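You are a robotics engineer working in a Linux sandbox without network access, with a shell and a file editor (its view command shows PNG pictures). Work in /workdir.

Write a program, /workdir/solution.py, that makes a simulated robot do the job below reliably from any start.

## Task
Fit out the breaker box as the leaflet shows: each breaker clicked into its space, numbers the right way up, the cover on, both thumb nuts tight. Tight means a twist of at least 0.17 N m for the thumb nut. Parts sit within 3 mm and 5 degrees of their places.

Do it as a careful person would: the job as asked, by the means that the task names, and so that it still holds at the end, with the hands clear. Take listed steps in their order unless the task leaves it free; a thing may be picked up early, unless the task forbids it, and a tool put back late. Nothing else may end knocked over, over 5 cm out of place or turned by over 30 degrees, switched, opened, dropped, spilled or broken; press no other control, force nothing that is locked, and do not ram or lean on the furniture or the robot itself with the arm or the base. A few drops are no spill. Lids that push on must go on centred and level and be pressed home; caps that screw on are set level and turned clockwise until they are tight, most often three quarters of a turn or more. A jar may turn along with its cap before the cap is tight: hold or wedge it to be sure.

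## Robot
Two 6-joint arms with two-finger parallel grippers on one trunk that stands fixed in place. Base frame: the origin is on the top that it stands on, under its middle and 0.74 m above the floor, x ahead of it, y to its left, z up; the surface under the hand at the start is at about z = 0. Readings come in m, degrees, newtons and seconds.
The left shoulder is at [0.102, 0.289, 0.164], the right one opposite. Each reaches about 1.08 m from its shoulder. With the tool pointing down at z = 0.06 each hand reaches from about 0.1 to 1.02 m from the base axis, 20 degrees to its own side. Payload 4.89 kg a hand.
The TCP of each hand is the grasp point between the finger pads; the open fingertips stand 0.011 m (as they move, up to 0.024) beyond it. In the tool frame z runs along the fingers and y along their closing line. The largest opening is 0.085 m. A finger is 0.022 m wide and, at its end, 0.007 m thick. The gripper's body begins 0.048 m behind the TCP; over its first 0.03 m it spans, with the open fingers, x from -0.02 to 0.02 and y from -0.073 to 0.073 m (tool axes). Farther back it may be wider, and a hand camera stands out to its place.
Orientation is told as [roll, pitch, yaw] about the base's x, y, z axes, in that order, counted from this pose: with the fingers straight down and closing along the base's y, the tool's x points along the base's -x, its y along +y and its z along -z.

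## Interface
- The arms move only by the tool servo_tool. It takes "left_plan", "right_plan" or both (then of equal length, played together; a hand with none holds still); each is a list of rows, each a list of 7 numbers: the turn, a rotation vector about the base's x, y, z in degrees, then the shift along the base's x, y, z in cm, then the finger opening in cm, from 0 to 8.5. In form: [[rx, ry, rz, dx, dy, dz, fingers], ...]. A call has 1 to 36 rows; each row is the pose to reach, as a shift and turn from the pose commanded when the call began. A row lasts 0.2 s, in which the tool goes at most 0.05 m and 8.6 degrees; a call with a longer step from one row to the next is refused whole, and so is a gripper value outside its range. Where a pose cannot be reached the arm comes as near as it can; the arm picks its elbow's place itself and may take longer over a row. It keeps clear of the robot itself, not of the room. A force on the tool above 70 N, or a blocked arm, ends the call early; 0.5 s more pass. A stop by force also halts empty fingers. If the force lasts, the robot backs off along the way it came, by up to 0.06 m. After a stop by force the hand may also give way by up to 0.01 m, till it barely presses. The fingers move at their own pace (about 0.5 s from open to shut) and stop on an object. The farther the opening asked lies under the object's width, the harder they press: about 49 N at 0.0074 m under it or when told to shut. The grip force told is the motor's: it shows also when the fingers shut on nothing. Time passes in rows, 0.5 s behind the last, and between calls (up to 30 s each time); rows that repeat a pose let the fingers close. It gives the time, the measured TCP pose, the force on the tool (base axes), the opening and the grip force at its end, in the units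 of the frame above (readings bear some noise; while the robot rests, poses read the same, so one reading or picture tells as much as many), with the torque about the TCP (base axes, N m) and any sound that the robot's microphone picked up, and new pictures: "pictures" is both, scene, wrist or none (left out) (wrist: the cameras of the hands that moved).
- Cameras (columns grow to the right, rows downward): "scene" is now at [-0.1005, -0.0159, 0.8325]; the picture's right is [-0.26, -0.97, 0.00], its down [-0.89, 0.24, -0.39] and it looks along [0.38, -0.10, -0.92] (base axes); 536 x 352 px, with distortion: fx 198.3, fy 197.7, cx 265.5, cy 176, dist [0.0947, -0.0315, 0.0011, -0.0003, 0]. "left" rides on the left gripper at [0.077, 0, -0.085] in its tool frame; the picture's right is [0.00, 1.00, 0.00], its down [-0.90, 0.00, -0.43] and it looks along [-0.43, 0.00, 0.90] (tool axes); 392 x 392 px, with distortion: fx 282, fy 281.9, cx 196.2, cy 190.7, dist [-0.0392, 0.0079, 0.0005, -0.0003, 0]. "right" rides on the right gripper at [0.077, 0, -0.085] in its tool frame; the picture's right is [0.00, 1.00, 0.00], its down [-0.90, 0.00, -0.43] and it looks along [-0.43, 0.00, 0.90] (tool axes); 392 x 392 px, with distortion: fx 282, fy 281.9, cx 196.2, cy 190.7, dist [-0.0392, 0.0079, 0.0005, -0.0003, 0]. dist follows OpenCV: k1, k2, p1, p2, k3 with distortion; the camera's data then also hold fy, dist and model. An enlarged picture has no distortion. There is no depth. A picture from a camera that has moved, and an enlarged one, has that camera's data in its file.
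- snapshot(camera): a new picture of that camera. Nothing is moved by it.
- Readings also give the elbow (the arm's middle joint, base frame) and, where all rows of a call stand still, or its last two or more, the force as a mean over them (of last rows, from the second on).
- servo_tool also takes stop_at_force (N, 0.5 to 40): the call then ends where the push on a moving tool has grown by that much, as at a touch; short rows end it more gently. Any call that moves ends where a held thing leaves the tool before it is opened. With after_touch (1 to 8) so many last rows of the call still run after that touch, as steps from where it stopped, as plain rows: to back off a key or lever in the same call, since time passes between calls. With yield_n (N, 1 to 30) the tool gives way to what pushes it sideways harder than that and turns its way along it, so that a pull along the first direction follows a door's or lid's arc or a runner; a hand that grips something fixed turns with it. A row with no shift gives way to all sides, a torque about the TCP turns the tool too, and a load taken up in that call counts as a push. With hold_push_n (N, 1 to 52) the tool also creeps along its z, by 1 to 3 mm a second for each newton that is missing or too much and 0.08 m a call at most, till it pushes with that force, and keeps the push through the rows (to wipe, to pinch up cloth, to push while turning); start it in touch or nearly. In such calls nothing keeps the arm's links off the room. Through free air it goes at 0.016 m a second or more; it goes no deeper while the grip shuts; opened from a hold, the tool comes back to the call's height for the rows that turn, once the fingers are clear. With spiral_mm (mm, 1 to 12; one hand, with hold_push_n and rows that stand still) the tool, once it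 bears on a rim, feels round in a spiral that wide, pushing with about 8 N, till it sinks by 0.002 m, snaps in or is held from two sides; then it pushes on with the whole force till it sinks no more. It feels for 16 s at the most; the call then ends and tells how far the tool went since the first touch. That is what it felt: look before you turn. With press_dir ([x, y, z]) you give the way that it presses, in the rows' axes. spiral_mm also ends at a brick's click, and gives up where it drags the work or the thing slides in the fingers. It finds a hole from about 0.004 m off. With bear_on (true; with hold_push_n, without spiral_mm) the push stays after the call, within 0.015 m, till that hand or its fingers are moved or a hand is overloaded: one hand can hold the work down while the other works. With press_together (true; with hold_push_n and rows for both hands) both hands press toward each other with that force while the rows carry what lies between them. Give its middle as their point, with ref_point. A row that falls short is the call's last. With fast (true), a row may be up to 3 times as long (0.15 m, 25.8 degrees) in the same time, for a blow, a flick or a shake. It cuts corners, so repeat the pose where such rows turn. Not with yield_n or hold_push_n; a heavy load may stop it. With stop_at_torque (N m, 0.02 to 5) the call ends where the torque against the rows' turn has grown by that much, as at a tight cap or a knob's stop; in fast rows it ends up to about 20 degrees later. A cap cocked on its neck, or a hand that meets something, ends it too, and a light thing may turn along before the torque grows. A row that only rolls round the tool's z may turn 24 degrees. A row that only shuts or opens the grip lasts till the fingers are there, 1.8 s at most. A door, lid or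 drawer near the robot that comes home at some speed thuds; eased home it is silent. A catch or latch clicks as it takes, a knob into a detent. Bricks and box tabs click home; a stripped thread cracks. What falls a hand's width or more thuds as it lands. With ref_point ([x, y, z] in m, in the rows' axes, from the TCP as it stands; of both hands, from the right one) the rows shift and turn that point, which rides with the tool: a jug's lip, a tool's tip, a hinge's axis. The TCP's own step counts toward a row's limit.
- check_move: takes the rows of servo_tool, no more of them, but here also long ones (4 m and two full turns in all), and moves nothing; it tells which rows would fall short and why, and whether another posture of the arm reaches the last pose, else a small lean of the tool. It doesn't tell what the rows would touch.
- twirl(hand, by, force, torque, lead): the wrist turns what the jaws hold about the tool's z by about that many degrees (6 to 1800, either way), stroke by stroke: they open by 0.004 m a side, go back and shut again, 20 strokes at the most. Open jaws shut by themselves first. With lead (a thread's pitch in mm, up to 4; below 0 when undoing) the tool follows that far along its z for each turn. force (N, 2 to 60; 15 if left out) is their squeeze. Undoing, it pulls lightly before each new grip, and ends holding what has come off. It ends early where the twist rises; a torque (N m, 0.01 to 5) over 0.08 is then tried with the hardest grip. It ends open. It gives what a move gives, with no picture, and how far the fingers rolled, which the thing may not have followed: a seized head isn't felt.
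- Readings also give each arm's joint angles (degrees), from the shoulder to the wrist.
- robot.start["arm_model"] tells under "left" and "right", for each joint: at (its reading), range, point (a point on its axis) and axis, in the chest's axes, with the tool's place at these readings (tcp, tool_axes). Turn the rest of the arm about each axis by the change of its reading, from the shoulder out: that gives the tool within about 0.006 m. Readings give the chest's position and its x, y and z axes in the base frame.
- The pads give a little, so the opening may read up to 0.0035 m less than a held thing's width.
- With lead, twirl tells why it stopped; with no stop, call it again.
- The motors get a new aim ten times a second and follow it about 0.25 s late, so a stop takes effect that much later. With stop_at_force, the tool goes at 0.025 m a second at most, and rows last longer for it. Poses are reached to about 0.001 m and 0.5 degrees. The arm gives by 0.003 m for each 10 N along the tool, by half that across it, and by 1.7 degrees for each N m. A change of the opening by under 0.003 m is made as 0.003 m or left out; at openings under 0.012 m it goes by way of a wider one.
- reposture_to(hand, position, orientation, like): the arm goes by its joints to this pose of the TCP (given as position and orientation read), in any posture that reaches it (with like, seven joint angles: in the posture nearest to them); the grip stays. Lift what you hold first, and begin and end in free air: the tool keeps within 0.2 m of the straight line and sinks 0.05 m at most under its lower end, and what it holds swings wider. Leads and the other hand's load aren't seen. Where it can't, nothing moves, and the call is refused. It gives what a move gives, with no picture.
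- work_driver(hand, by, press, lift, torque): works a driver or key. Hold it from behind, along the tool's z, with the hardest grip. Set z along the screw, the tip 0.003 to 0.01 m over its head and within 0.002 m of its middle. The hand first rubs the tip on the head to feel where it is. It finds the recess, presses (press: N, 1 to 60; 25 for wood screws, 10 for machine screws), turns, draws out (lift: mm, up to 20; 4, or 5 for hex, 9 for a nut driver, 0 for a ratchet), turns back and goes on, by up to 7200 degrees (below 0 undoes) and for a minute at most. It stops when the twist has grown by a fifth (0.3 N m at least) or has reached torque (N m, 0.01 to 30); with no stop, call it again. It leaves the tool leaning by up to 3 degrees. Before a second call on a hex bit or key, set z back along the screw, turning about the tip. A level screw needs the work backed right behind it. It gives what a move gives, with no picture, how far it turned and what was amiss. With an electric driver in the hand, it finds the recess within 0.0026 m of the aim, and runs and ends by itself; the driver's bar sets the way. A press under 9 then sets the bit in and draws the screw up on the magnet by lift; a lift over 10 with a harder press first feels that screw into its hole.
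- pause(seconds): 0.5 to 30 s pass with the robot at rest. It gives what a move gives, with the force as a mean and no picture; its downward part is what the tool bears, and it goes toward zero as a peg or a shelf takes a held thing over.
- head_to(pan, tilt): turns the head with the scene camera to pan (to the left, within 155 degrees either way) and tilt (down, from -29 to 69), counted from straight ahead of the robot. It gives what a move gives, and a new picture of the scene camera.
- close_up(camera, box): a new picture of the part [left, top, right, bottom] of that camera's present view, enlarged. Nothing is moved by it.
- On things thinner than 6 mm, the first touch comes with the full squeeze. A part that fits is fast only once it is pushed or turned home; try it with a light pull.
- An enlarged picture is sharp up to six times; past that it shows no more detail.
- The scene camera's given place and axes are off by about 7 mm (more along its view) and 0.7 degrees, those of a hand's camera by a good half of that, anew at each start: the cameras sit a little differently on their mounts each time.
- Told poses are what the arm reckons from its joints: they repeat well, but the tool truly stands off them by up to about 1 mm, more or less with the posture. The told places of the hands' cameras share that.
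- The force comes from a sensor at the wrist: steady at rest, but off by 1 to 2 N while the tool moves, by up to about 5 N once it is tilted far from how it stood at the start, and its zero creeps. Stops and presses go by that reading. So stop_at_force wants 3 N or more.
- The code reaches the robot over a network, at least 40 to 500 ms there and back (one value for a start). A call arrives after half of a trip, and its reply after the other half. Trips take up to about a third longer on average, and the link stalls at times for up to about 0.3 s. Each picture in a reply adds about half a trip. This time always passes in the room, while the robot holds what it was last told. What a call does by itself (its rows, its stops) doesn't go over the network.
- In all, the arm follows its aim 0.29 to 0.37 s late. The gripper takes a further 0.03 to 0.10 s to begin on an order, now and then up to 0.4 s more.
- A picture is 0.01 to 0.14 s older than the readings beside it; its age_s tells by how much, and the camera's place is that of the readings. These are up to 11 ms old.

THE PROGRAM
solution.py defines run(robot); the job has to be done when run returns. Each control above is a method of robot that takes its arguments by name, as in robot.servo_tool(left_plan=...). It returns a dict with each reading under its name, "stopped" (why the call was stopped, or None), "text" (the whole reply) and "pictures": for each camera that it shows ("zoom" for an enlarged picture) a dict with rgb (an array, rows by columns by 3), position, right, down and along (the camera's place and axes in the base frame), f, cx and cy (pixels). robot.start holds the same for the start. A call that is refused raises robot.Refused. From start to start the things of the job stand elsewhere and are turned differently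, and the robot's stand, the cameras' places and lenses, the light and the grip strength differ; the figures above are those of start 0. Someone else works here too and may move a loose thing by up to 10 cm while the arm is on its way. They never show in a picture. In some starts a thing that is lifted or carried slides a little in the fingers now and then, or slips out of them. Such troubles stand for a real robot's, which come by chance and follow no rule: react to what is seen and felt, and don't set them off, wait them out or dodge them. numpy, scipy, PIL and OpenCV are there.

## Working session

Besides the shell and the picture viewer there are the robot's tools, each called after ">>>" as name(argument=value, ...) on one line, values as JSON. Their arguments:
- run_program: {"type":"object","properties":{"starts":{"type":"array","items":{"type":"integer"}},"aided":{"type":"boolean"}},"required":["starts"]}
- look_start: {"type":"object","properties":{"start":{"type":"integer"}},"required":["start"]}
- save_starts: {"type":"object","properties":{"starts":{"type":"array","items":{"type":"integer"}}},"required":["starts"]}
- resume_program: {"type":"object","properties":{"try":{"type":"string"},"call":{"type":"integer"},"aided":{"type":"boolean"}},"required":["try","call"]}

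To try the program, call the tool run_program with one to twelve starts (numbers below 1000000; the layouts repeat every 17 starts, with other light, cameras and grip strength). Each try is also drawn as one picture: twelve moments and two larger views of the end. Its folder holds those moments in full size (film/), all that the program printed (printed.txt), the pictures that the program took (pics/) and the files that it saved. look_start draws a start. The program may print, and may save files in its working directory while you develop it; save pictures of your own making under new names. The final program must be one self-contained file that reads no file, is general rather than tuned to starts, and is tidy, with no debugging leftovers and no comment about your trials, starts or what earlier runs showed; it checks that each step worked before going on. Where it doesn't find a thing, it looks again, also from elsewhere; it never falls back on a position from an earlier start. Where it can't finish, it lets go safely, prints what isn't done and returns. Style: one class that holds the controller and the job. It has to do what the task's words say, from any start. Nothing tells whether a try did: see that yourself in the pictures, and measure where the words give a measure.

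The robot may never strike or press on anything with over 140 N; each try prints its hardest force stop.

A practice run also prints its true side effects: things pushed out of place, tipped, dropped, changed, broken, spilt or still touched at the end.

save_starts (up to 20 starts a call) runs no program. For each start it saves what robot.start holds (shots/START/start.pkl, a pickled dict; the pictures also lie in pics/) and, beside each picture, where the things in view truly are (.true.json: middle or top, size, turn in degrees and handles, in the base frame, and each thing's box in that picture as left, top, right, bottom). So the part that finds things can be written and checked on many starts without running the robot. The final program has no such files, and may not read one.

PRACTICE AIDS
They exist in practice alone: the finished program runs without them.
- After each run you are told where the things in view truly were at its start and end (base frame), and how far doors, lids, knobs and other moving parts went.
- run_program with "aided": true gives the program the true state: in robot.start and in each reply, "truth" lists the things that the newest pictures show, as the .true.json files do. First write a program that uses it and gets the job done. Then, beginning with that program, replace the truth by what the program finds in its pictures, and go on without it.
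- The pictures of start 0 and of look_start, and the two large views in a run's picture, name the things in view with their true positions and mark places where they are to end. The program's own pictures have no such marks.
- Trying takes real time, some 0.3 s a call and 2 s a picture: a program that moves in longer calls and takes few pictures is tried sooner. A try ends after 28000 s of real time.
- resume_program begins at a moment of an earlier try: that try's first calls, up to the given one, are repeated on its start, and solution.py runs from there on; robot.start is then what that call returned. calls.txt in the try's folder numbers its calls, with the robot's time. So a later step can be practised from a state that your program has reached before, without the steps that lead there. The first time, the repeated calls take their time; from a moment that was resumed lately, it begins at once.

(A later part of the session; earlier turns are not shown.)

>>> run_program(starts=[29,30,31,32,33,20,17,19,22,23,25,28], aided=true)

```text
start 29: the program ran to its end; ended at 1383 s after 433 calls; force stops 0; side effects: none; picture: runs/021_start29/film.png
truly, at the start (base frame, m): breaker box middle [0.271, -0.056, 0.034], turned 162.0 degrees; slotted steel cover middle [0.324, -0.387, 0.036], turned -83.0 degrees; ground-fault breaker middle [0.239, 0.178, 0.044], turned -84.0 degrees; single breaker middle [0.288, 0.37, 0.021], turned 96.0 degrees; ground-fault breaker middle [0.337, 0.299, 0.044], turned -84.0 degrees; single breaker middle [0.334, 0.166, 0.021], turned -86.0 degrees; single breaker middle [0.233, 0.24, 0.044], turned -84.0 degrees; ground-fault breaker middle [0.343, 0.241, 0.044], turned -84.0 degrees; thumb nut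 middle [0.15, -0.231, 0.008], turned 57.0 degrees; thumb nut middle [0.044, -0.231, 0.008], turned -119.0 degrees; work light cord middle [0.819, -0.436, 0.052]; leaflet middle [0.544, -0.053, 0.133], turned -90.0 degrees; breaker board middle [0.286, 0.264, 0.005], turned -84.0 degrees
truly, at the end (base frame, m): breaker box middle [0.27, -0.056, 0.034], turned 162.0 degrees; slotted steel cover middle [0.271, -0.057, 0.07], turned 162.0 degrees; ground-fault breaker middle [0.185, -0.029, 0.046], turned 162.0 degrees; single breaker middle [0.234, -0.044, 0.046], turned 162.0 degrees; double breaker middle [0.294, -0.064, 0.046], turned 162.0 degrees; ground-fault breaker middle [0.355, -0.083, 0.046], turned 162.0 degrees; single breaker middle [0.209, -0.037, 0.046], turned 162.0 degrees; single breaker middle [0.33, -0.075, 0.046], turned 162.0 degrees; ground-fault breaker middle [0.258, -0.052, 0.046], turned 162.0 degrees; thumb nut middle [0.249, -0.121, 0.067], turned 56.0 degrees; thumb nut middle [0.291, 0.009, 0.067], turned -5.0 degrees
[207 545s] the single has slipped out
[391 1111s] the nut has slipped out

start 30: the program ran to its end; ended at 818 s after 295 calls; force stops 0; side effects: none; picture: runs/021_start30/film.png
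truly, at the start (base frame, m): breaker box middle [0.313, 0.043, 0.034], turned 5.0 degrees; slotted steel cover middle [0.343, -0.291, 0.036], turned -91.0 degrees; ground-fault breaker middle [0.23, 0.18, 0.044], turned -90.0 degrees; single breaker middle [0.403, 0.387, 0.018], turned 43.0 degrees; ground-fault breaker middle [0.417, 0.271, 0.018], turned 0.0 degrees; single breaker middle [0.34, 0.174, 0.044], turned -90.0 degrees; single breaker middle [0.23, 0.242, 0.044], turned -90.0 degrees; ground-fault breaker middle [0.34, 0.231, 0.044], turned -90.0 degrees; thumb nut middle [0.123, -0.221, 0.008], turned -31.0 degrees; thumb nut middle [0.221, -0.232, 0.017], turned -8.0 degrees; leaflet middle [0.56, -0.05, 0.133], turned -90.0 degrees; cover board middle [0.313, -0.29, 0.012], turned -91.0 degrees; breaker board middle [0.285, 0.26, 0.005], turned -90.0 degrees
truly, at the end (base frame, m): breaker box middle [0.313, 0.043, 0.034], turned 5.0 degrees; slotted steel cover middle [0.343, -0.291, 0.036], turned -91.0 degrees; ground-fault breaker middle [0.12, 0.179, 0.035], turned -120.0 degrees; single breaker middle [0.558, 0.28, 0.035], turned -1.0 degrees; double breaker middle [0.236, 0.393, 0.03], turned 90.0 degrees; ground-fault breaker middle [0.12, -0.14, 0.035], turned -60.0 degrees; single breaker middle [0.219, -0.121, 0.035], turned -120.0 degrees; single breaker middle [0.561, 0.36, 0.035], turned -60.0 degrees; ground-fault breaker middle [0.34, -0.101, 0.035], turned -120.0 degrees; thumb nut middle [0.123, -0.221, 0.008], turned -31.0 degrees; thumb nut middle [0.221, -0.232, 0.017], turned -8.0 degrees
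[89 259s] the ground-fault has slipped out
[116 356s] the ground-fault has slipped out
[229 621s] no hand can take hold of the double
[237 643s] no hand can take hold of the double
[246 671s] no hand can take hold of the double
[255 700s] no hand can take hold of the double
[264 727s] no hand can take hold of the double
[273 752s] no hand can take hold of the double
[282 778s] no hand can take hold of the double
[291 806s] no hand can take hold of the double
Stopped, as no way was found to bring the double to its place. Not done: the double breaker in space 3, the ground-fault breaker in space 1, the ground-fault breaker in space 4, the ground-fault breaker in space 7, the single breaker in space 2, the single breaker in space 5, the single breaker in space 6, the cover, the upper nut, the lower nut.

start 31: the program ran to its end; ended at 1172 s after 377 calls; force stops 0; side effects: none; picture: runs/021_start31/film.png
truly, at the start (base frame, m): breaker box middle [0.308, 0.008, 0.034], turned 169.0 degrees; slotted steel cover middle [0.316, -0.293, 0.036], turned -83.0 degrees; ground-fault breaker middle [0.21, 0.271, 0.044], turned -94.0 degrees; single breaker middle [0.332, 0.428, 0.044], turned -94.0 degrees; double breaker middle [0.205, 0.424, 0.034], turned 55.0 degrees; ground-fault breaker middle [0.328, 0.372, 0.044], turned -94.0 degrees; single breaker middle [0.319, 0.257, 0.044], turned -94.0 degrees; single breaker middle [0.215, 0.333, 0.044], turned -94.0 degrees; ground-fault breaker middle [0.3, 0.316, 0.021], turned 129.0 degrees; thumb nut middle [0.113, -0.18, 0.008], turned 154.0 degrees; thumb nut middle [0.018, -0.206, 0.008], turned 38.0 degrees; leaflet middle [0.56, 0.05, 0.133], turned -90.0 degrees
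truly, at the end (base frame, m): breaker box middle [0.307, 0.008, 0.034], turned 169.0 degrees; slotted steel cover middle [0.306, 0.008, 0.07], turned 170.0 degrees; ground-fault breaker middle [0.295, 0.01, 0.046], turned 169.0 degrees; single breaker middle [0.37, -0.004, 0.046], turned 169.0 degrees; double breaker middle [0.332, 0.003, 0.046], turned 169.0 degrees; ground-fault breaker middle [0.395, -0.009, 0.046], turned 169.0 degrees; single breaker middle [0.27, 0.015, 0.046], turned 169.0 degrees; single breaker middle [0.245, 0.02, 0.046], turned 170.0 degrees; ground-fault breaker middle [0.22, 0.024, 0.046], turned 169.0 degrees; thumb nut middle [0.295, -0.059, 0.067], turned 148.0 degrees; thumb nut middle [0.32, 0.075, 0.067], turned 80.0 degrees
[144 378s] the single has slipped out

start 32: the program ran to its end; ended at 2958 s after 879 calls; force stops 0; side effects: none; picture: runs/021_start32/film.png
truly, at the start (base frame, m): breaker box middle [0.278, 0.049, 0.034], turned -77.0 degrees; slotted steel cover middle [0.333, -0.274, 0.036], turned -92.0 degrees; ground-fault breaker middle [0.232, 0.265, 0.044], turned -91.0 degrees; single breaker middle [0.417, 0.464, 0.018], turned 35.0 degrees; ground-fault breaker middle [0.345, 0.371, 0.044], turned -91.0 degrees; single breaker middle [0.367, 0.257, 0.021], turned 158.0 degrees; single breaker middle [0.245, 0.326, 0.021], turned -2.0 degrees; ground-fault breaker middle [0.343, 0.313, 0.044], turned -91.0 degrees; thumb nut middle [0.15, -0.188, 0.008], turned 109.0 degrees; thumb nut middle [0.215, -0.333, 0.017], turned -120.0 degrees; cover board middle [0.303, -0.274, 0.012], turned -92.0 degrees; work light cord middle [0.819, -0.336, 0.052]; leaflet middle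 [0.551, 0.051, 0.133], turned -91.0 degrees
truly, at the end (base frame, m): breaker box middle [0.278, 0.049, 0.034], turned -77.0 degrees; slotted steel cover middle [0.278, 0.05, 0.07], turned -77.0 degrees; ground-fault breaker middle [0.258, 0.136, 0.046], turned -77.0 degrees; single breaker middle [0.264, 0.111, 0.046], turned -77.0 degrees; double breaker middle [0.272, 0.074, 0.046], turned -77.0 degrees; ground-fault breaker middle [0.281, 0.037, 0.046], turned -77.0 degrees; single breaker middle [0.292, -0.013, 0.046], turned -77.0 degrees; single breaker middle [0.287, 0.012, 0.046], turned -77.0 degrees; ground-fault breaker middle [0.298, -0.037, 0.046], turned -77.0 degrees; thumb nut middle [0.289, -0.063, 0.071], turned 18.0 degrees; thumb nut middle [0.229, -0.252, 0.017], turned -152.0 degrees
[56 185s] the double has slipped out
[80 265s] the double has slipped out
[169 463s] the ground-fault has slipped out
[258 672s] the single has slipped out
[301 788s] the single has slipped out
[370 990s] the single has slipped out
[373 996s] the right arm has no free way
[373 996s] the right arm has no free way
[472 1218s] the single has slipped out
[515 1335s] the single has slipped out
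[603 1541s] the nut has slipped out
[629 1625s] the nut has slipped out
[662 1792s] no hand can take hold of the nut
[686 1949s] no hand can take hold of the nut
[712 2091s] no hand can take hold of the nut
[738 2234s] no hand can take hold of the nut
[808 2565s] no hand can take hold of the nut
[843 2774s] no hand can take hold of the nut
[865 2901s] no hand can take hold of the nut
Stopped, as no way was found to bring the nut to its place. Not done: the upper nut, the lower nut.

start 33: the program ran to its end; ended at 7625 s after 1759 calls; force stops 0; side effects: none; picture: runs/021_start33/film.png
truly, at the start (base frame, m): breaker box middle [0.304, -0.029, 0.034], turned -105.0 degrees; slotted steel cover middle [0.347, -0.369, 0.036], turned -92.0 degrees; ground-fault breaker middle [0.225, 0.163, 0.044], turned -88.0 degrees; single breaker middle [0.332, 0.367, 0.019], turned 92.0 degrees; double breaker middle [0.149, 0.295, 0.03], turned -178.0 degrees; ground-fault breaker middle [0.295, 0.286, 0.021], turned 144.0 degrees; single breaker middle [0.41, 0.17, 0.018], turned 2.0 degrees; single breaker middle [0.222, 0.225, 0.044], turned -88.0 degrees; ground-fault breaker middle [0.333, 0.218, 0.044], turned -88.0 degrees; thumb nut middle [0.147, -0.319, 0.008], turned -102.0 degrees; leaflet middle [0.56, -0.05, 0.133], turned -90.0 degrees; breaker board middle [0.277, 0.245, 0.005], turned -88.0 degrees
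truly, at the end (base frame, m): breaker box middle [0.304, -0.03, 0.034], turned -105.0 degrees; slotted steel cover middle [0.347, -0.369, 0.036], turned -92.0 degrees; ground-fault breaker middle [0.327, 0.056, 0.046], turned -105.0 degrees; single breaker middle [0.516, 0.263, 0.012], turned 161.0 degrees; double breaker middle [0.311, -0.005, 0.046], turned -105.0 degrees; ground-fault breaker middle [0.301, -0.111, 0.036], turned -15.0 degrees; single breaker middle [0.556, 0.363, 0.012], turned 100.0 degrees; single breaker middle [0.175, 0.064, 0.035], turned -120.0 degrees; ground-fault breaker middle [0.301, -0.042, 0.046], turned -105.0 degrees; thumb nut middle [0.07, -0.31, 0.008], turned 122.0 degrees; thumb nut middle [0.147, -0.319, 0.008], turned -102.0 degrees
[80 260s] the double has slipped out
[123 372s] the double has slipped out
[145 451s] the double has slipped out
[190 569s] the ground-fault has slipped out
[274 756s] the ground-fault has slipped out
[298 851s] the ground-fault has slipped out
[371 1063s] no hand can take hold of the ground-fault
[389 1131s] the ground-fault has slipped out
[1151 4697s] no hand can take hold of the ground-fault
Stopped, as no way was found to bring the ground-fault to its place. Not done: the ground-fault breaker in space 7, the single breaker in space 2, the single breaker in space 5, the single breaker in space 6, the cover, the upper nut, the lower nut.

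start 20: the program ran to its end; ended at 1884 s after 639 calls; force stops 0; side effects: none; picture: runs/021_start20/film.png
truly, at the start (base frame, m): breaker box middle [0.264, -0.023, 0.034], turned 144.0 degrees; slotted steel cover middle [0.331, -0.344, 0.036], turned -101.0 degrees; ground-fault breaker middle [0.24, 0.171, 0.044], turned -84.0 degrees; single breaker middle [0.331, 0.348, 0.044], turned -84.0 degrees; ground-fault breaker middle [0.337, 0.291, 0.044], turned -84.0 degrees; single breaker middle [0.384, 0.172, 0.021], turned -74.0 degrees; single breaker middle [0.233, 0.232, 0.044], turned -84.0 degrees; ground-fault breaker middle [0.344, 0.234, 0.044], turned -84.0 degrees; thumb nut middle [0.211, -0.225, 0.017], turned 149.0 degrees; thumb nut middle [0.199, -0.342, 0.017], turned -32.0 degrees; leaflet middle [0.56, -0.05, 0.133], turned -90.0 degrees; cover board middle [0.302, -0.338, 0.012], turned -101.0 degrees; work light cord middle [0.819, -0.436, 0.052]
truly, at the end (base frame, m): breaker box middle [0.263, -0.022, 0.034], turned 144.0 degrees; slotted steel cover middle [0.264, -0.023, 0.07], turned 144.0 degrees; ground-fault breaker middle [0.253, -0.015, 0.046], turned 144.0 degrees; single breaker middle [0.212, 0.015, 0.046], turned 144.0 degrees; double breaker middle [0.284, -0.037, 0.046], turned 144.0 degrees; ground-fault breaker middle [0.191, 0.03, 0.046], turned 144.0 degrees; single breaker middle [0.232, 0.0, 0.046], turned 144.0 degrees; single breaker middle [0.314, -0.06, 0.046], turned 144.0 degrees; ground-fault breaker middle [0.335, -0.075, 0.046], turned 144.0 degrees; thumb nut middle [0.303, 0.033, 0.067], turned 88.0 degrees; thumb nut middle [0.223, -0.077, 0.067], turned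 3.0 degrees
[96 270s] the ground-fault has slipped out
[172 479s] the single has slipped out
[235 635s] the ground-fault has slipped out
[373 936s] the box isn't in sight
[403 1005s] the box isn't in sight
[433 1073s] the box isn't in sight
[435 1085s] the cover has slipped out
[466 1184s] the box isn't in sight
[565 1359s] the fingers missed the nut

start 17: the program ran to its end; ended at 1766 s after 584 calls; force stops 0; side effects: none; picture: runs/021_start17/film.png
truly, at the start (base frame, m): breaker box middle [0.256, -0.09, 0.034], turned -87.0 degrees; slotted steel cover middle [0.298, -0.455, 0.036], turned -95.0 degrees; ground-fault breaker middle [0.156, 0.144, 0.044], turned -93.0 degrees; single breaker middle [0.343, 0.349, 0.017], turned 55.0 degrees; double breaker middle [0.156, 0.287, 0.034], turned 166.0 degrees; ground-fault breaker middle [0.285, 0.269, 0.021], turned 39.0 degrees; single breaker middle [0.341, 0.132, 0.018], turned -3.0 degrees; single breaker middle [0.132, 0.212, 0.021], turned 140.0 degrees; ground-fault breaker middle [0.269, 0.189, 0.044], turned -93.0 degrees; thumb nut middle [0.122, -0.283, 0.008], turned 161.0 degrees; leaflet middle [0.51, -0.1, 0.133], turned -90.0 degrees
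truly, at the end (base frame, m): breaker box middle [0.255, -0.089, 0.034], turned -87.0 degrees; slotted steel cover middle [0.256, -0.088, 0.07], turned -86.0 degrees; ground-fault breaker middle [0.256, -0.101, 0.046], turned -87.0 degrees; single breaker middle [0.258, -0.127, 0.046], turned -86.0 degrees; double breaker middle [0.254, -0.063, 0.046], turned -87.0 degrees; ground-fault breaker middle [0.261, -0.178, 0.046], turned -86.0 degrees; single breaker middle [0.259, -0.152, 0.046], turned -86.0 degrees; single breaker middle [0.252, -0.025, 0.046], turned -87.0 degrees; ground-fault breaker middle [0.25, 0.0, 0.046], turned -87.0 degrees; thumb nut middle [0.323, -0.085, 0.067], turned 155.0 degrees; thumb nut middle [0.188, -0.093, 0.067], turned -174.0 degrees
[102 303s] the right arm has no free way
[160 433s] the ground-fault has slipped out
[265 692s] the right arm fell short of its aim
[298 764s] the single has slipped out
[503 1373s] the left arm doesn't reach the nut that way
[511 1386s] the left arm doesn't reach the nut that way
[537 1462s] the nut has slipped out

start 19: the program ran to its end; ended at 1423 s after 477 calls; force stops 0; side effects: none; picture: runs/021_start19/film.png
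truly, at the start (base frame, m): breaker box middle [0.278, -0.056, 0.034], turned -153.0 degrees; slotted steel cover middle [0.342, -0.345, 0.036], turned -92.0 degrees; ground-fault breaker middle [0.23, 0.18, 0.044], turned -90.0 degrees; single breaker middle [0.413, 0.404, 0.012], turned -73.0 degrees; double breaker middle [0.255, 0.348, 0.034], turned 90.0 degrees; ground-fault breaker middle [0.362, 0.281, 0.021], turned -72.0 degrees; single breaker middle [0.316, 0.138, 0.019], turned -90.0 degrees; single breaker middle [0.24, 0.255, 0.021], turned 106.0 degrees; ground-fault breaker middle [0.34, 0.231, 0.044], turned -90.0 degrees; thumb nut middle [0.15, -0.249, 0.008], turned 6.0 degrees; thumb nut middle [0.198, -0.41, 0.017], turned 160.0 degrees; leaflet middle [0.546, 0.0, 0.133], turned -90.0 degrees; cover board middle [0.312, -0.344, 0.012], turned -92.0 degrees
truly, at the end (base frame, m): breaker box middle [0.278, -0.055, 0.034], turned -153.0 degrees; slotted steel cover middle [0.278, -0.055, 0.07], turned -152.0 degrees; ground-fault breaker middle [0.357, -0.014, 0.046], turned -153.0 degrees; single breaker middle [0.244, -0.073, 0.046], turned -153.0 degrees; double breaker middle [0.3, -0.043, 0.046], turned -153.0 degrees; ground-fault breaker middle [0.199, -0.096, 0.046], turned -153.0 degrees; single breaker middle [0.334, -0.026, 0.046], turned -153.0 degrees; single breaker middle [0.222, -0.084, 0.046], turned -153.0 degrees; ground-fault breaker middle [0.267, -0.061, 0.046], turned -153.0 degrees; thumb nut middle [0.309, -0.116, 0.067], turned 19.0 degrees; thumb nut middle [0.247, 0.005, 0.067], turned -49.0 degrees
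[72 208s] the double has slipped out
[291 654s] the single has slipped out
[312 746s] the right arm fell short of its aim
[314 748s] the right arm fell short of its aim
[333 782s] the right arm has no free way

start 22: the program ran to its end; ended at 2186 s after 752 calls; force stops 0; side effects: none; picture: runs/021_start22/film.png
truly, at the start (base frame, m): breaker box middle [0.306, -0.058, 0.034], turned -122.0 degrees; slotted steel cover middle [0.335, -0.382, 0.036], turned -80.0 degrees; ground-fault breaker middle [0.219, 0.157, 0.021], turned -96.0 degrees; single breaker middle [0.342, 0.373, 0.018], turned 84.0 degrees; double breaker middle [0.184, 0.348, 0.034], turned 157.0 degrees; ground-fault breaker middle [0.331, 0.277, 0.044], turned -96.0 degrees; single breaker middle [0.343, 0.149, 0.021], turned -110.0 degrees; single breaker middle [0.216, 0.243, 0.044], turned -96.0 degrees; ground-fault breaker middle [0.324, 0.22, 0.044], turned -96.0 degrees; thumb nut middle [0.197, -0.31, 0.017], turned -129.0 degrees; thumb nut middle [0.09, -0.221, 0.008], turned -146.0 degrees; leaflet middle [0.56, -0.05, 0.133], turned -90.0 degrees; breaker board middle [0.273, 0.255, 0.005], turned -96.0 degrees
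truly, at the end (base frame, m): breaker box middle [0.306, -0.058, 0.034], turned -122.0 degrees; slotted steel cover middle [0.335, -0.382, 0.036], turned -80.0 degrees; ground-fault breaker middle [0.259, -0.134, 0.046], turned -122.0 degrees; single breaker middle [0.286, -0.091, 0.046], turned -122.0 degrees; double breaker middle [0.32, -0.037, 0.046], turned -122.0 degrees; ground-fault breaker middle [0.353, 0.017, 0.046], turned -122.0 degrees; single breaker middle [0.224, -0.068, 0.041], turned 143.0 degrees; single breaker middle [0.34, -0.004, 0.046], turned -122.0 degrees; ground-fault breaker middle [0.3, -0.069, 0.046], turned -122.0 degrees; thumb nut middle [0.197, -0.31, 0.017], turned -129.0 degrees; thumb nut middle [0.09, -0.221, 0.008], turned -146.0 degrees
[56 183s] the double has slipped out
[106 336s] the double has slipped out
[148 444s] the double has slipped out
[243 650s] the ground-fault has slipped out
[267 726s] the ground-fault has slipped out
[310 834s] the ground-fault has slipped out
[381 994s] the single has slipped out
[468 1182s] the single has slipped out
[493 1260s] the single has slipped out
[537 1368s] the single has slipped out
[581 1482s] the single has slipped out
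[604 1558s] the single has slipped out
[620 1635s] no hand can take hold of the single
[642 1737s] no hand can take hold of the single
[663 1834s] no hand can take hold of the single
[714 1996s] the single has slipped out
Stopped, as no single is to be seen. Not done: the single breaker in space 6, the cover, the upper nut, the lower nut.

start 23: the program ran to its end; ended at 1701 s after 361 calls; force stops 0; side effects: none; picture: runs/021_start23/film.png
truly, at the start (base frame, m): breaker box middle [0.287, -0.083, 0.034], turned -9.0 degrees; slotted steel cover middle [0.332, -0.356, 0.036], turned -87.0 degrees; ground-fault breaker middle [0.249, 0.133, 0.017], turned -90.0 degrees; single breaker middle [0.347, 0.394, 0.017], turned 90.0 degrees; double breaker middle [0.205, 0.339, 0.034], turned 134.0 degrees; ground-fault breaker middle [0.426, 0.31, 0.012], turned -39.0 degrees; single breaker middle [0.423, 0.17, 0.013], turned -1.0 degrees; single breaker middle [0.202, 0.256, 0.021], turned -180.0 degrees; ground-fault breaker middle [0.374, 0.219, 0.021], turned 90.0 degrees; thumb nut middle [0.106, -0.271, 0.008], turned 89.0 degrees; leaflet middle [0.56, -0.05, 0.133], turned -90.0 degrees; breaker board middle [0.285, 0.26, 0.005], turned -90.0 degrees; cover board middle [0.303, -0.358, 0.012], turned -87.0 degrees
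truly, at the end (base frame, m): breaker box middle [0.287, -0.083, 0.034], turned -9.0 degrees; slotted steel cover middle [0.332, -0.356, 0.036], turned -87.0 degrees; ground-fault breaker middle [0.568, 0.356, 0.012], turned -49.0 degrees; single breaker middle [0.148, -0.205, 0.035], turned 180.0 degrees; double breaker middle [0.469, 0.402, 0.033], turned 61.0 degrees; ground-fault breaker middle [0.426, 0.31, 0.012], turned -39.0 degrees; single breaker middle [0.515, 0.452, 0.035], turned 135.0 degrees; single breaker middle [0.067, 0.195, 0.035], turned 0.0 degrees; ground-fault breaker middle [0.527, 0.275, 0.035], turned -150.0 degrees; thumb nut middle [0.042, -0.299, 0.008], turned 34.0 degrees; thumb nut middle [0.106, -0.271, 0.008], turned 89.0 degrees
[58 221s] the double has slipped out
[61 226s] the right arm has no free way
Stopped, as no double is to be seen. Not done: the double breaker in space 3, the ground-fault breaker in space 1, the ground-fault breaker in space 4, the ground-fault breaker in space 7, the single breaker in space 2, the single breaker in space 5, the single breaker in space 6, the cover, the upper nut, the lower nut.

start 25: the program ran to its end; ended at 1050 s after 410 calls; force stops 0; side effects: none; picture: runs/021_start25/film.png
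truly, at the start (base frame, m): breaker box middle [0.248, -0.122, 0.034], turned 113.0 degrees; slotted steel cover middle [0.285, -0.431, 0.036], turned -101.0 degrees; ground-fault breaker middle [0.154, 0.107, 0.044], turned -92.0 degrees; single breaker middle [0.229, 0.305, 0.019], turned 88.0 degrees; ground-fault breaker middle [0.268, 0.211, 0.044], turned -92.0 degrees; single breaker middle [0.329, 0.088, 0.019], turned -2.0 degrees; single breaker middle [0.156, 0.169, 0.044], turned -92.0 degrees; ground-fault breaker middle [0.259, 0.14, 0.021], turned -174.0 degrees; thumb nut middle [0.176, -0.356, 0.017], turned -17.0 degrees; leaflet middle [0.51, -0.1, 0.133], turned -90.0 degrees; cover board middle [0.256, -0.425, 0.012], turned -101.0 degrees
truly, at the end (base frame, m): breaker box middle [0.248, -0.122, 0.034], turned 113.0 degrees; slotted steel cover middle [0.285, -0.431, 0.036], turned -101.0 degrees; single breaker middle [0.443, 0.361, 0.012], turned -30.0 degrees; thumb nut middle [0.176, -0.356, 0.017], turned -17.0 degrees; breaker board middle [0.212, 0.185, 0.005], turned -92.0 degrees
[77 230s] the double has slipped out
[121 354s] the double has slipped out
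[273 714s] the ground-fault has slipped out
[407 1045s] the single has slipped out
[410 1050s] the right arm has no free way
[410 1050s] the right arm has no free way
[410 1050s] the right arm has no free way
[410 1050s] the right arm has no free way
[410 1050s] the right arm has no free way
[410 1050s] the right arm has no free way
[410 1050s] the right arm has no free way
[410 1050s] the right arm has no free way
[410 1050s] the right arm has no free way
[410 1050s] the right arm has no free way
[410 1050s] the right arm has no free way
[410 1050s] the right arm has no free way
[410 1050s] the right arm has no free way
Stopped, as no way was found to bring the single to its place. Not done: the single breaker in space 6, the cover, the upper nut, the lower nut.
[410 1050s] the right arm has no free way

start 28: the program ran to its end; ended at 1910 s after 673 calls; force stops 0; side effects: none; picture: runs/021_start28/film.png
truly, at the start (base frame, m): breaker box middle [0.272, -0.022, 0.034], turned -167.0 degrees; slotted steel cover middle [0.336, -0.356, 0.036], turned -103.0 degrees; ground-fault breaker middle [0.241, 0.187, 0.044], turned -93.0 degrees; single breaker middle [0.409, 0.39, 0.018], turned 87.0 degrees; double breaker middle [0.218, 0.392, 0.032], turned 107.0 degrees; ground-fault breaker middle [0.357, 0.29, 0.044], turned -93.0 degrees; single breaker middle [0.371, 0.164, 0.021], turned -83.0 degrees; single breaker middle [0.244, 0.249, 0.044], turned -93.0 degrees; ground-fault breaker middle [0.424, 0.217, 0.018], turned -3.0 degrees; thumb nut middle [0.007, -0.266, 0.008], turned -26.0 degrees; thumb nut middle [0.201, -0.395, 0.017], turned -163.0 degrees; leaflet middle [0.56, -0.05, 0.133], turned -90.0 degrees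; breaker board middle [0.3, 0.264, 0.005], turned -93.0 degrees; cover board middle [0.307, -0.349, 0.012], turned -103.0 degrees
truly, at the end (base frame, m): breaker box middle [0.271, -0.02, 0.034], turned -167.0 degrees; slotted steel cover middle [0.271, -0.02, 0.07], turned -167.0 degrees; ground-fault breaker middle [0.258, -0.023, 0.046], turned -167.0 degrees; single breaker middle [0.234, -0.029, 0.046], turned -167.0 degrees; double breaker middle [0.296, -0.014, 0.046], turned -167.0 degrees; ground-fault breaker middle [0.357, 0.0, 0.046], turned -167.0 degrees; single breaker middle [0.209, -0.035, 0.046], turned -167.0 degrees; single breaker middle [0.333, -0.005, 0.046], turned -167.0 degrees; ground-fault breaker middle [0.184, -0.04, 0.046], turned -167.0 degrees; thumb nut middle [0.286, -0.086, 0.067], turned -58.0 degrees; thumb nut middle [0.255, 0.046, 0.067], turned -136.0 degrees
[97 241s] the ground-fault has slipped out
[209 508s] the ground-fault has slipped out
[334 746s] the single has slipped out
[359 823s] the single has slipped out
[405 971s] the single has slipped out
[429 1049s] the single has slipped out
[475 1164s] the single has slipped out
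[500 1242s] the single has slipped out
```

```bash
cd /workdir && cat src/20_models.py src/30_look.py
```

```text
    # ------------------------------------------------------------------ models of the parts (mm)

    @staticmethod
    def rectangle(x0, x1, y0, y1):
        return [(x0, y0), (x1, y0), (x1, y1), (x0, y1)]

    @staticmethod
    def circle(x, y, radius, sides=12):
        angles = np.arange(sides) * 2 * np.pi / sides
        return list(np.column_stack([x + radius * np.cos(angles), y + radius * np.sin(angles)]))

    def prism(self, outline, low, high, axis=2, bevel=0.0, parts="tsb", shine=0):
        """Edges of an extruded counter-clockwise outline: its top, sides and bottom.

        An edge is a row of: start, end, the normals of its two faces, its bevel, and how much
        lighter its inside is known to be. A flat outline with only a top is a print on a face.
        """
        order = np.roll([0, 1, 2], axis + 1)
        corners, up = np.array(outline, float), np.array([0, 0, 1.0])
        steps = self.unit(np.roll(corners, -1, 0) - corners)
        normals = np.column_stack([steps[:, 1], -steps[:, 0], np.zeros(len(steps))])
        edges = []
        for i, (a, b) in enumerate(zip(corners, np.roll(corners, -1, 0))):
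            convex = self.cross(normals[i - 1], normals[i])[2] > 0
            choices = {"t": ((*a, high), (*b, high), up, normals[i] if high > low else up, bevel),
                       "s": ((*a, low), (*a, high), normals[i - 1], normals[i], bevel * convex),
                       "b": ((*b, low), (*a, low), -up, normals[i], bevel)}
            for part in parts:
                edges.append([*np.array(choices[part][:4])[:, order].ravel(), choices[part][4], shine])
        return edges

    def patch(self, tint, xs, ys, zs, normal=(0, 0, 1), weight=1.0):
        """Spots of one colour on a grid: place, normal, colour and weight."""
        return [[*point, *normal, self.TINTS.index(tint), weight] for point in itertools.product(xs, ys, zs)]

    def model(self, blocks, edges, spots, spacing, **traits):
        """A model with its edges cut into marks: place, direction, two normals, bevel and shine.

        Its traits tell how to search for it: the ways it rests, the turns and the step to try, and
        how far from these it may then lie (mm along and degrees about the base's axes). `slack` is
        the same for a part in the fingers, and `twin` leads to the pose that looks nearly alike.
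        `faces` are the directions that may point up when it is set down; a fall tips it by up to `tips`.
        """
        marks = []
        for edge in np.array(edges, float):
            way = edge[3:6] - edge[:3]
            count = int(np.linalg.norm(way) / spacing) + 1
            marks += [[*(edge[:3] + way * part) / 1000, *self.unit(way), *edge[6:12], edge[12] / 1000, edge[13]]
                      for part in np.arange(1, count + 1) / (count + 1)]
        spots = np.array(spots, float) / [1000, 1000, 1000, 1, 1, 1, 1, 1]
        marks = np.array(marks)
        middle = (marks[:, :3].min(0) + marks[:, :3].max(0)) / 2
        return Record(solids=self.blocks(blocks), marks=marks, spots=spots, middle=middle, **traits)

    def breaker_model(self, half, body, lever):
        side = [(-38, 0), (38, 0), (38, 45), (22, 45), (22, 60), (-22, 60), (-22, 45), (-38, 45)]
        toggle = half - 6.6
        edges = (self.prism(side, -half, half, axis=0, bevel=0.9)
                 + self.prism(self.rectangle(-toggle, toggle, -3.5, 7), 60, 69, bevel=0.9, parts="ts")
                 + self.prism(self.rectangle(-9, 9, -18.5, -9.5), 60, 60, parts="t", shine=1))
        across = (4 - half, half - 4)
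        spots = (self.patch(body, across, (-33, 33), [45]) + self.patch(body, across, [-5, 10], [60], weight=0.5)
                 + self.patch(body, across, (-30, 0, 30), [0], (0, 0, -1))
                 + self.patch(lever, [0], [2], [69], weight=2))
        for way in (-1, 1):
            spots += (self.patch(body, [way * half], (-33, 0, 33), (5, 40), (way, 0, 0))
                      + self.patch(body, [way * half], (-17, 17), [55], (way, 0, 0))
                      + self.patch(body, across, [way * 38], (6, 39), (0, way, 0))
                      + self.patch(lever, [way * toggle], [2], [65], (way, 0, 0), weight=2)
                      + self.patch(lever, [0], [1.75 + way * 5.25], [65], (0, way, 0)))
        blocks = [(-half, half, -38, 38, 0, 45), (-half, half, -22, 22, 45, 60), (-toggle, toggle, -3.5, 7, 60, 69)]
        rests = [self.frame((0, 0, height / 1000 + 0.005), turn) @ self.frame((0, 0, -0.028))
                 for height, turn in ((28, (0, 0, 0)), (half, (0, 90, 0)), (38, (90, 0, 0)))]
        return self.model(blocks, edges, spots, 3.5, rests=rests, yaws=range(0, 360, 10), step=0.006,
                          spread=(6, 6, 5, 8, 8, 8), flat=2.5, slack=(2, 0.1, 2, 0.1, 3, 0.1),
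                          twin=self.frame(turn=(0, 0, 180)), grasps=self.breaker_grasps(half), tips=180,
                          faces=[(0, 0, 1), (1, 0, 0), (-1, 0, 0), (0, 1, 0), (0, -1, 0)])

    def box_model(self):
        edges = (self.prism(self.rectangle(-125, 125, -85, 85), 0, 55)
                 + self.prism(self.rectangle(-122, 122, -82, 82)[::-1], 3, 55, parts="t"))
        spots = self.patch("copper", np.arange(-76.2, 77, 25.4), [16], [11], weight=2)
        for _, x in self.SPACES:
            edges += self.prism(self.rectangle(x - 10, x + 10, -26, -10), 11, 11, parts="t", shine=1)
            spots += self.patch("light", [x], [-18], [11], weight=2)
        spots += self.patch("grey", (-115, -60, 0, 60, 115), (-75, 75), [55])
        blocks = [(-125, 125, -85, 85, 0, 11)]
        for way in (-1, 1):
            blocks += [(122 * way, 125 * way, -85, 85, 0, 55), (-125, 125, 82 * way, 85 * way, 0, 55),
                       (-104, 104, 38.3 * way, 45 * way, 0, 27), (-5, 5, 63 * way, 73 * way, 0, 55),
                       (-3, 3, 65 * way, 71 * way, 55, 67)]
        return self.model(blocks, edges, spots, 5, rests=[np.eye(4)], yaws=range(0, 360, 5), step=0.007,
                          spread=(10, 10, 2, 0.3, 0.3, 5), flat=5)

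    def cover_model(self):
        edges = (self.prism(self.rectangle(-125, 125, -85, 85), 0, 2, parts="t")
                 + self.prism(self.rectangle(-102.4, 102.4, -22.9, 22.9)[::-1], 0, 2, parts="t"))
        spots = (self.patch("grey", (-115, -60, 0, 60, 115), (-78, -30, 30, 78), [2])
                 + self.patch("wood", (-95, 0, 95), (-8, 8), [0]))
        blocks = []
        for way in (-1, 1):
            edges += (self.prism(self.rectangle(60 * way - 25, 60 * way + 25, 55 * way - 11, 55 * way + 11), 2, 2,
                                 parts="t")
                      + self.prism(self.circle(0, 68 * way, 4.3), 2, 2, parts="t")
                      + self.prism(self.rectangle(123.5 * way - 1.5, 123.5 * way + 1.5, -30, 30), 2, 26, parts="t"))
            spots += self.patch("red", 60 * way + np.array([-22, 22]), [55 * way + 6], [2])
            blocks += [(-125, 125, 22.9 * way, 85 * way, 0, 2), (102.4 * way, 125 * way, -85, 85, 0, 2),
                       (122 * way, 125 * way, -30, 30, 0, 26)]
        return self.model(blocks, edges, spots, 5, rests=[self.frame((0, 0, 0.02))], yaws=range(0, 360, 5),
                          step=0.007, spread=(10, 10, 8, 3, 3, 5), flat=0.6, slack=(2, 0.2, 2, 2, 2, 0.2),
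                          twin=np.eye(4), grasps=self.cover_grasps(), tips=30, faces=[(0, 0, 1)])

    def nut_model(self):
        """A knurled disc on a narrower collar; it rests upright, aslant on the collar, on its side or on its top."""
        edges = (self.prism(self.circle(0, 0, 12.25, 24), 6, 16, bevel=0.5, parts="tb")
                 + self.prism(self.circle(0, 0, 7.5, 16), 0, 6, parts="b")
                 + self.prism(self.circle(0, 0, 3.1), 0, 16, parts="tb", shine=-1))
        spots = self.patch("dark", [0], [0], [16]) + self.patch("dark", [0], [0], [0], (0, 0, -1))
        for x, y in self.circle(0, 0, 1, 8):
            spots += (self.patch("brass", [8.5 * x], [8.5 * y], [16])
                      + self.patch("brass", [9.5 * x], [9.5 * y], [6], (0, 0, -1))
                      + self.patch("brass", [12.2 * x], [12.2 * y], [11], (x, y, 0), 0.5))
        blocks = [(-12, 12, -5, 5, 6, 16), (-5, 5, -12, 12, 6, 16), (-9, 9, -9, 9, 6, 16), (-6, 6, -6, 6, 0, 6)]
        rests = [self.frame((0, 0, height), (tilt, 0, 0)) @ self.frame((0, 0, -0.008))
                 for height, tilt in ((0.012, 0), (0.015, 50), (0.016, 90), (0.012, 180))]
        return self.model(blocks, edges, spots, 3, rests=rests, yaws=range(0, 360, 20), step=0.004,
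                          spread=(4, 4, 5, 1.2, 1.2, 5), flat=14, slack=(2, 0.2, 0.5, 0.1, 0.7, 0.1),
                          twin=self.frame((0, 0, 0.022), (180, 0, 0)), grasps=self.nut_grasps(), tips=180,
                          faces=[(0, 0, 1), (0, 0, -1)] + [(x, y, 0) for x, y in self.circle(0, 0, 1)])

    def leaflet_model(self):
        """The leaflet in a frame that leans with its face: x across, y up the face from its lower edge."""
        edges = self.prism(self.rectangle(-210, 210, 0, 297), 0, 0, parts="t")
        spots = self.patch("light", np.linspace(-200, 200, 5), (8, 140, 245), [0])
        return self.model([(-210, 210, 0, 300, -10, 0), (-210, 210, 0, 220, -160, 0)], edges, spots, 12,
                          rests=[self.frame((0, 0, 0.005), (61.3, 0, 0))], yaws=range(-120, -59, 3), step=0.01,
                          spread=(15, 15, 0.1, 0.1, 0.1, 4), flat=0)

    def joined(self, parts):
        """One model from (pose, model) pairs."""
        def moved(pose, rows, directions):
            rows = rows.copy()
            rows[:, :3] = self.carry(pose, rows[:, :3])
            for k in directions:
                rows[:, k:k + 3] = rows[:, k:k + 3] @ pose[:3, :3].T
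            return rows
        return Record(solids=np.vstack([self.placed(pose, model.solids) for pose, model in parts]),
                      marks=np.vstack([moved(pose, model.marks, (3, 6, 9)) for pose, model in parts]),
                      spots=np.vstack([moved(pose, model.spots, (3,)) for pose, model in parts]))

    def setup(self):
        self.models = {"double": self.breaker_model(25.1, "dark", "red"),
                       "ground-fault": self.breaker_model(12.4, "light", "yellow"),
                       "single": self.breaker_model(12.4, "dark", "blue"), "box": self.box_model(),
                       "cover": self.cover_model(), "nut": self.nut_model(), "leaflet": self.leaflet_model()}
        self.head = Record(name="scene", mount=np.eye(4), wood=None)

    def add(self, kind, pose):
        thing = Record(kind=kind, model=self.models[kind], pose=pose, seat=None, inspected=None, moved=False,
                       failures=0)
        self.things.append(thing)
        return thing

    # ------------------------------------------------------------------ taking pictures

    def picture(self, camera, around=None):
        """A view from a hand's or the head's camera, enlarged to the given points if there are any."""
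        lens = self.robot.start["pictures"][camera.name]
        size = np.array(lens["rgb"].shape[1::-1])
        low, high = np.zeros(2), size
        if around is not None:
            whole = Record(camera=camera, holder=self.holder(camera), focal=lens["f"], centre=(lens["cx"], lens["cy"]))
            pixels = self.project(whole, around)[0]
            half = np.minimum(1, max((np.ptp(pixels, axis=0) / size).max(), 1 / 6)) * size / 2
            middle = np.clip((pixels.min(0) + pixels.max(0)) / 2, half, size - half)
            low, high = middle - half, middle + half
        shot = self.call("close_up", camera=camera.name, box=[round(v) for v in (*low, *high)])["pictures"]["zoom"]
        view = Record(camera=camera, holder=self.holder(camera), focal=shot["f"], centre=(shot["cx"], shot["cy"]),
                      rgb=shot["rgb"], robot=np.vstack([self.mast[:-1]] + [self.body(arm) for arm in self.arms
                                                                           if arm is not camera]))
        if camera is not self.head:
            fingers = self.gripper(float(self.reading(camera, "opening")))[:-1]
            view.robot = np.vstack([view.robot, self.links(camera, self.angles(camera))[1][:5],
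                                    self.placed(view.holder, fingers)])
        return self.develop(view)

    def develop(self, view):
        """Adds the picture's tones, for edges, and its colours as told from those of the wooden top."""
        rgb = cv2.GaussianBlur(view.rgb.astype(np.float32), (0, 0), 0.7)
        view.size = np.array(rgb.shape[1::-1])
        view.tone = np.sqrt(rgb + 6) @ np.array([[0.3, 1.2, -0.6], [0.45, 0, 1.2], [0.25, -1.2, -0.6]], np.float32)
        red, green, blue = np.log(rgb + 8).transpose(2, 0, 1)
        light, warm, yellow = (red + green + blue) / 3, red - blue, 2 * green - red - blue
        lit = light > np.log(60)
        if view.camera.wood is None:
            wood = lit & (abs(warm - np.percentile(warm[lit], 80)) < 0.12)
            view.camera.wood = [np.median(channel[wood]) for channel in (light, warm, yellow)]
        warm, yellow = warm - view.camera.wood[1], yellow - view.camera.wood[2]
        wood = lit & (abs(warm) < 0.1)
        light = light - (np.median(light[wood]) if wood.mean() > 0.1 else view.camera.wood[0])
        view.colours = np.dstack([0.6 * light, warm, 0.7 * yellow])
        grey = (-warm - 0.17) / 0.1
        tints = {"wood": (0.17 - abs(warm)) / 0.1, "grey": grey,
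                 "dark": np.maximum(np.minimum(grey, (-light - 0.25) / 0.2), (-light - 0.75) / 0.3),
                 "light": np.minimum((-warm - 0.12) / 0.1, (light + 0.6) / 0.25),
                 "red": (-yellow - 0.25) / 0.15, "yellow": np.minimum(yellow - 0.2, warm - 0.15) / 0.15,
                 "blue": (-warm - 0.6) / 0.15, "copper": (warm - 0.15) / 0.15,
                 "brass": np.minimum(yellow - 0.12, warm - 0.1) / 0.08}
        view.tints = np.clip(np.dstack([tints[name] for name in self.TINTS]), -1, 1)
        return view

    def holder(self, camera):
        """The pose of what carries a camera."""
        return self.head.pose if camera is self.head else self.tool(camera)

    def turn_head(self, pan, tilt):
        shot = self.call("head_to", pan=pan, tilt=tilt)["pictures"]["scene"]
        self.head.pose = np.eye(4)
        self.head.pose[:3] = np.column_stack([shot[key] for key in ("right", "down", "along", "position")])

    @staticmethod
    def eye(view):
        return view.holder @ view.camera.mount

    def project(self, view, points):
        """Pixels and depths of points in the base frame."""
        eye = self.eye(view)
        local = (points - eye[:3, 3]) @ eye[:3, :3]
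        depth = np.maximum(local[..., 2], 1e-3)
        return view.focal * local[..., :2] / depth[..., None] + view.centre, depth

    @staticmethod
    def sample(image, pixels):
        """An image's values between its pixels; zero outside."""
        grid = pixels.astype(np.float32).reshape(len(pixels), -1, 2)
        values = cv2.remap(image, grid, None, cv2.INTER_LINEAR)
        return values.reshape(pixels.shape[:-1] + image.shape[2:])

    @staticmethod
    def hidden(eye, points, solids, margin):
        """Which points have one of the solids, grown by the margin, between them and the eye."""
        turns = solids[:, 3:12].reshape(-1, 3, 3)
        start = (points[None] - solids[:, None, :3]) @ turns
        way = (eye - solids[:, None, :3]) @ turns - start + 1e-12
        half = (solids[:, 12:15] + solids[:, 15:] * [1, 1, 0.7] + margin)[:, None]
        near, far = (-np.sign(way) * half - start) / way, (np.sign(way) * half - start) / way
        miss = abs(start[..., 0] * way[..., 1] - start[..., 1] * way[..., 0]) / np.hypot(way[..., 0], way[..., 1])
        beside_round = (solids[:, 15:] > 0) & (miss > half[..., 0])
        return ((np.maximum(near.max(2), 0) < np.minimum(far.min(2), 1)) & ~beside_round).any(0)

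    def viewpoint(self, arm, target, distance, earlier, sight_angle=30, tool_angle=0):
        """The nearest free posture that shows the target, from another side than the earlier views."""
        now, obstacles, neighbour = self.angles(arm), self.obstacles(), self.parked_body(self.other(arm))
        choices = []
        for yaw, tilt in itertools.product(range(0, 360, 20), itertools.product((0, 25, -25), (-10, 3, 22), [0])):
            pose = self.frame(turn=(0, 0, yaw)) @ self.frame(turn=tilt) @ self.TOOL_DOWN
            eye = pose @ arm.mount
            sight = self.unit(eye[:3, :3] @ (0, -0.08, 1))
            pose[:3, 3] = target - distance * sight - eye[:3, 3]
            fresh = all(sight @ self.unit(target - self.eye(view)[:3, 3])
                        < np.cos(np.radians(sight_angle)) and self.apart(pose, view.holder)[1] > tool_angle
                        for view in earlier)
            angles = self.inverse(arm, pose) if fresh else None
            if angles is not None:
                lean = np.degrees(np.arccos(-sight[2]))
                choices.append((np.linalg.norm(angles - now) + abs(lean - 24) / 30, angles, sight))
        for _, angles, sight in sorted(choices, key=lambda choice: choice[0]):
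            beam = self.capsule(target - 0.05 * sight, target - (distance - 0.05) * sight, 0.015)[None]
            robot = np.vstack([self.mast, neighbour, self.links(arm, angles)[1][:5]])
            hand, own, _ = self.room(arm, angles, self.WIDE, obstacles, neighbour=neighbour)
            if hand > 0.025 and own > 0.015 and self.gap(beam, robot) > 0 and self.route(arm, angles):
                return angles
        return None

    def look(self, arm, target, distance, count, **wishes):
        """Views of a point from as many sides as asked for and as can be had."""
        self.park(self.other(arm))
        views, arm.grip = [], self.WIDE
        for _ in range(count):
            angles = self.viewpoint(arm, np.array(target), distance, views, **wishes)
            if angles is not None:
                self.travel(arm, angles)
                views.append(self.picture(arm))
        return views
```

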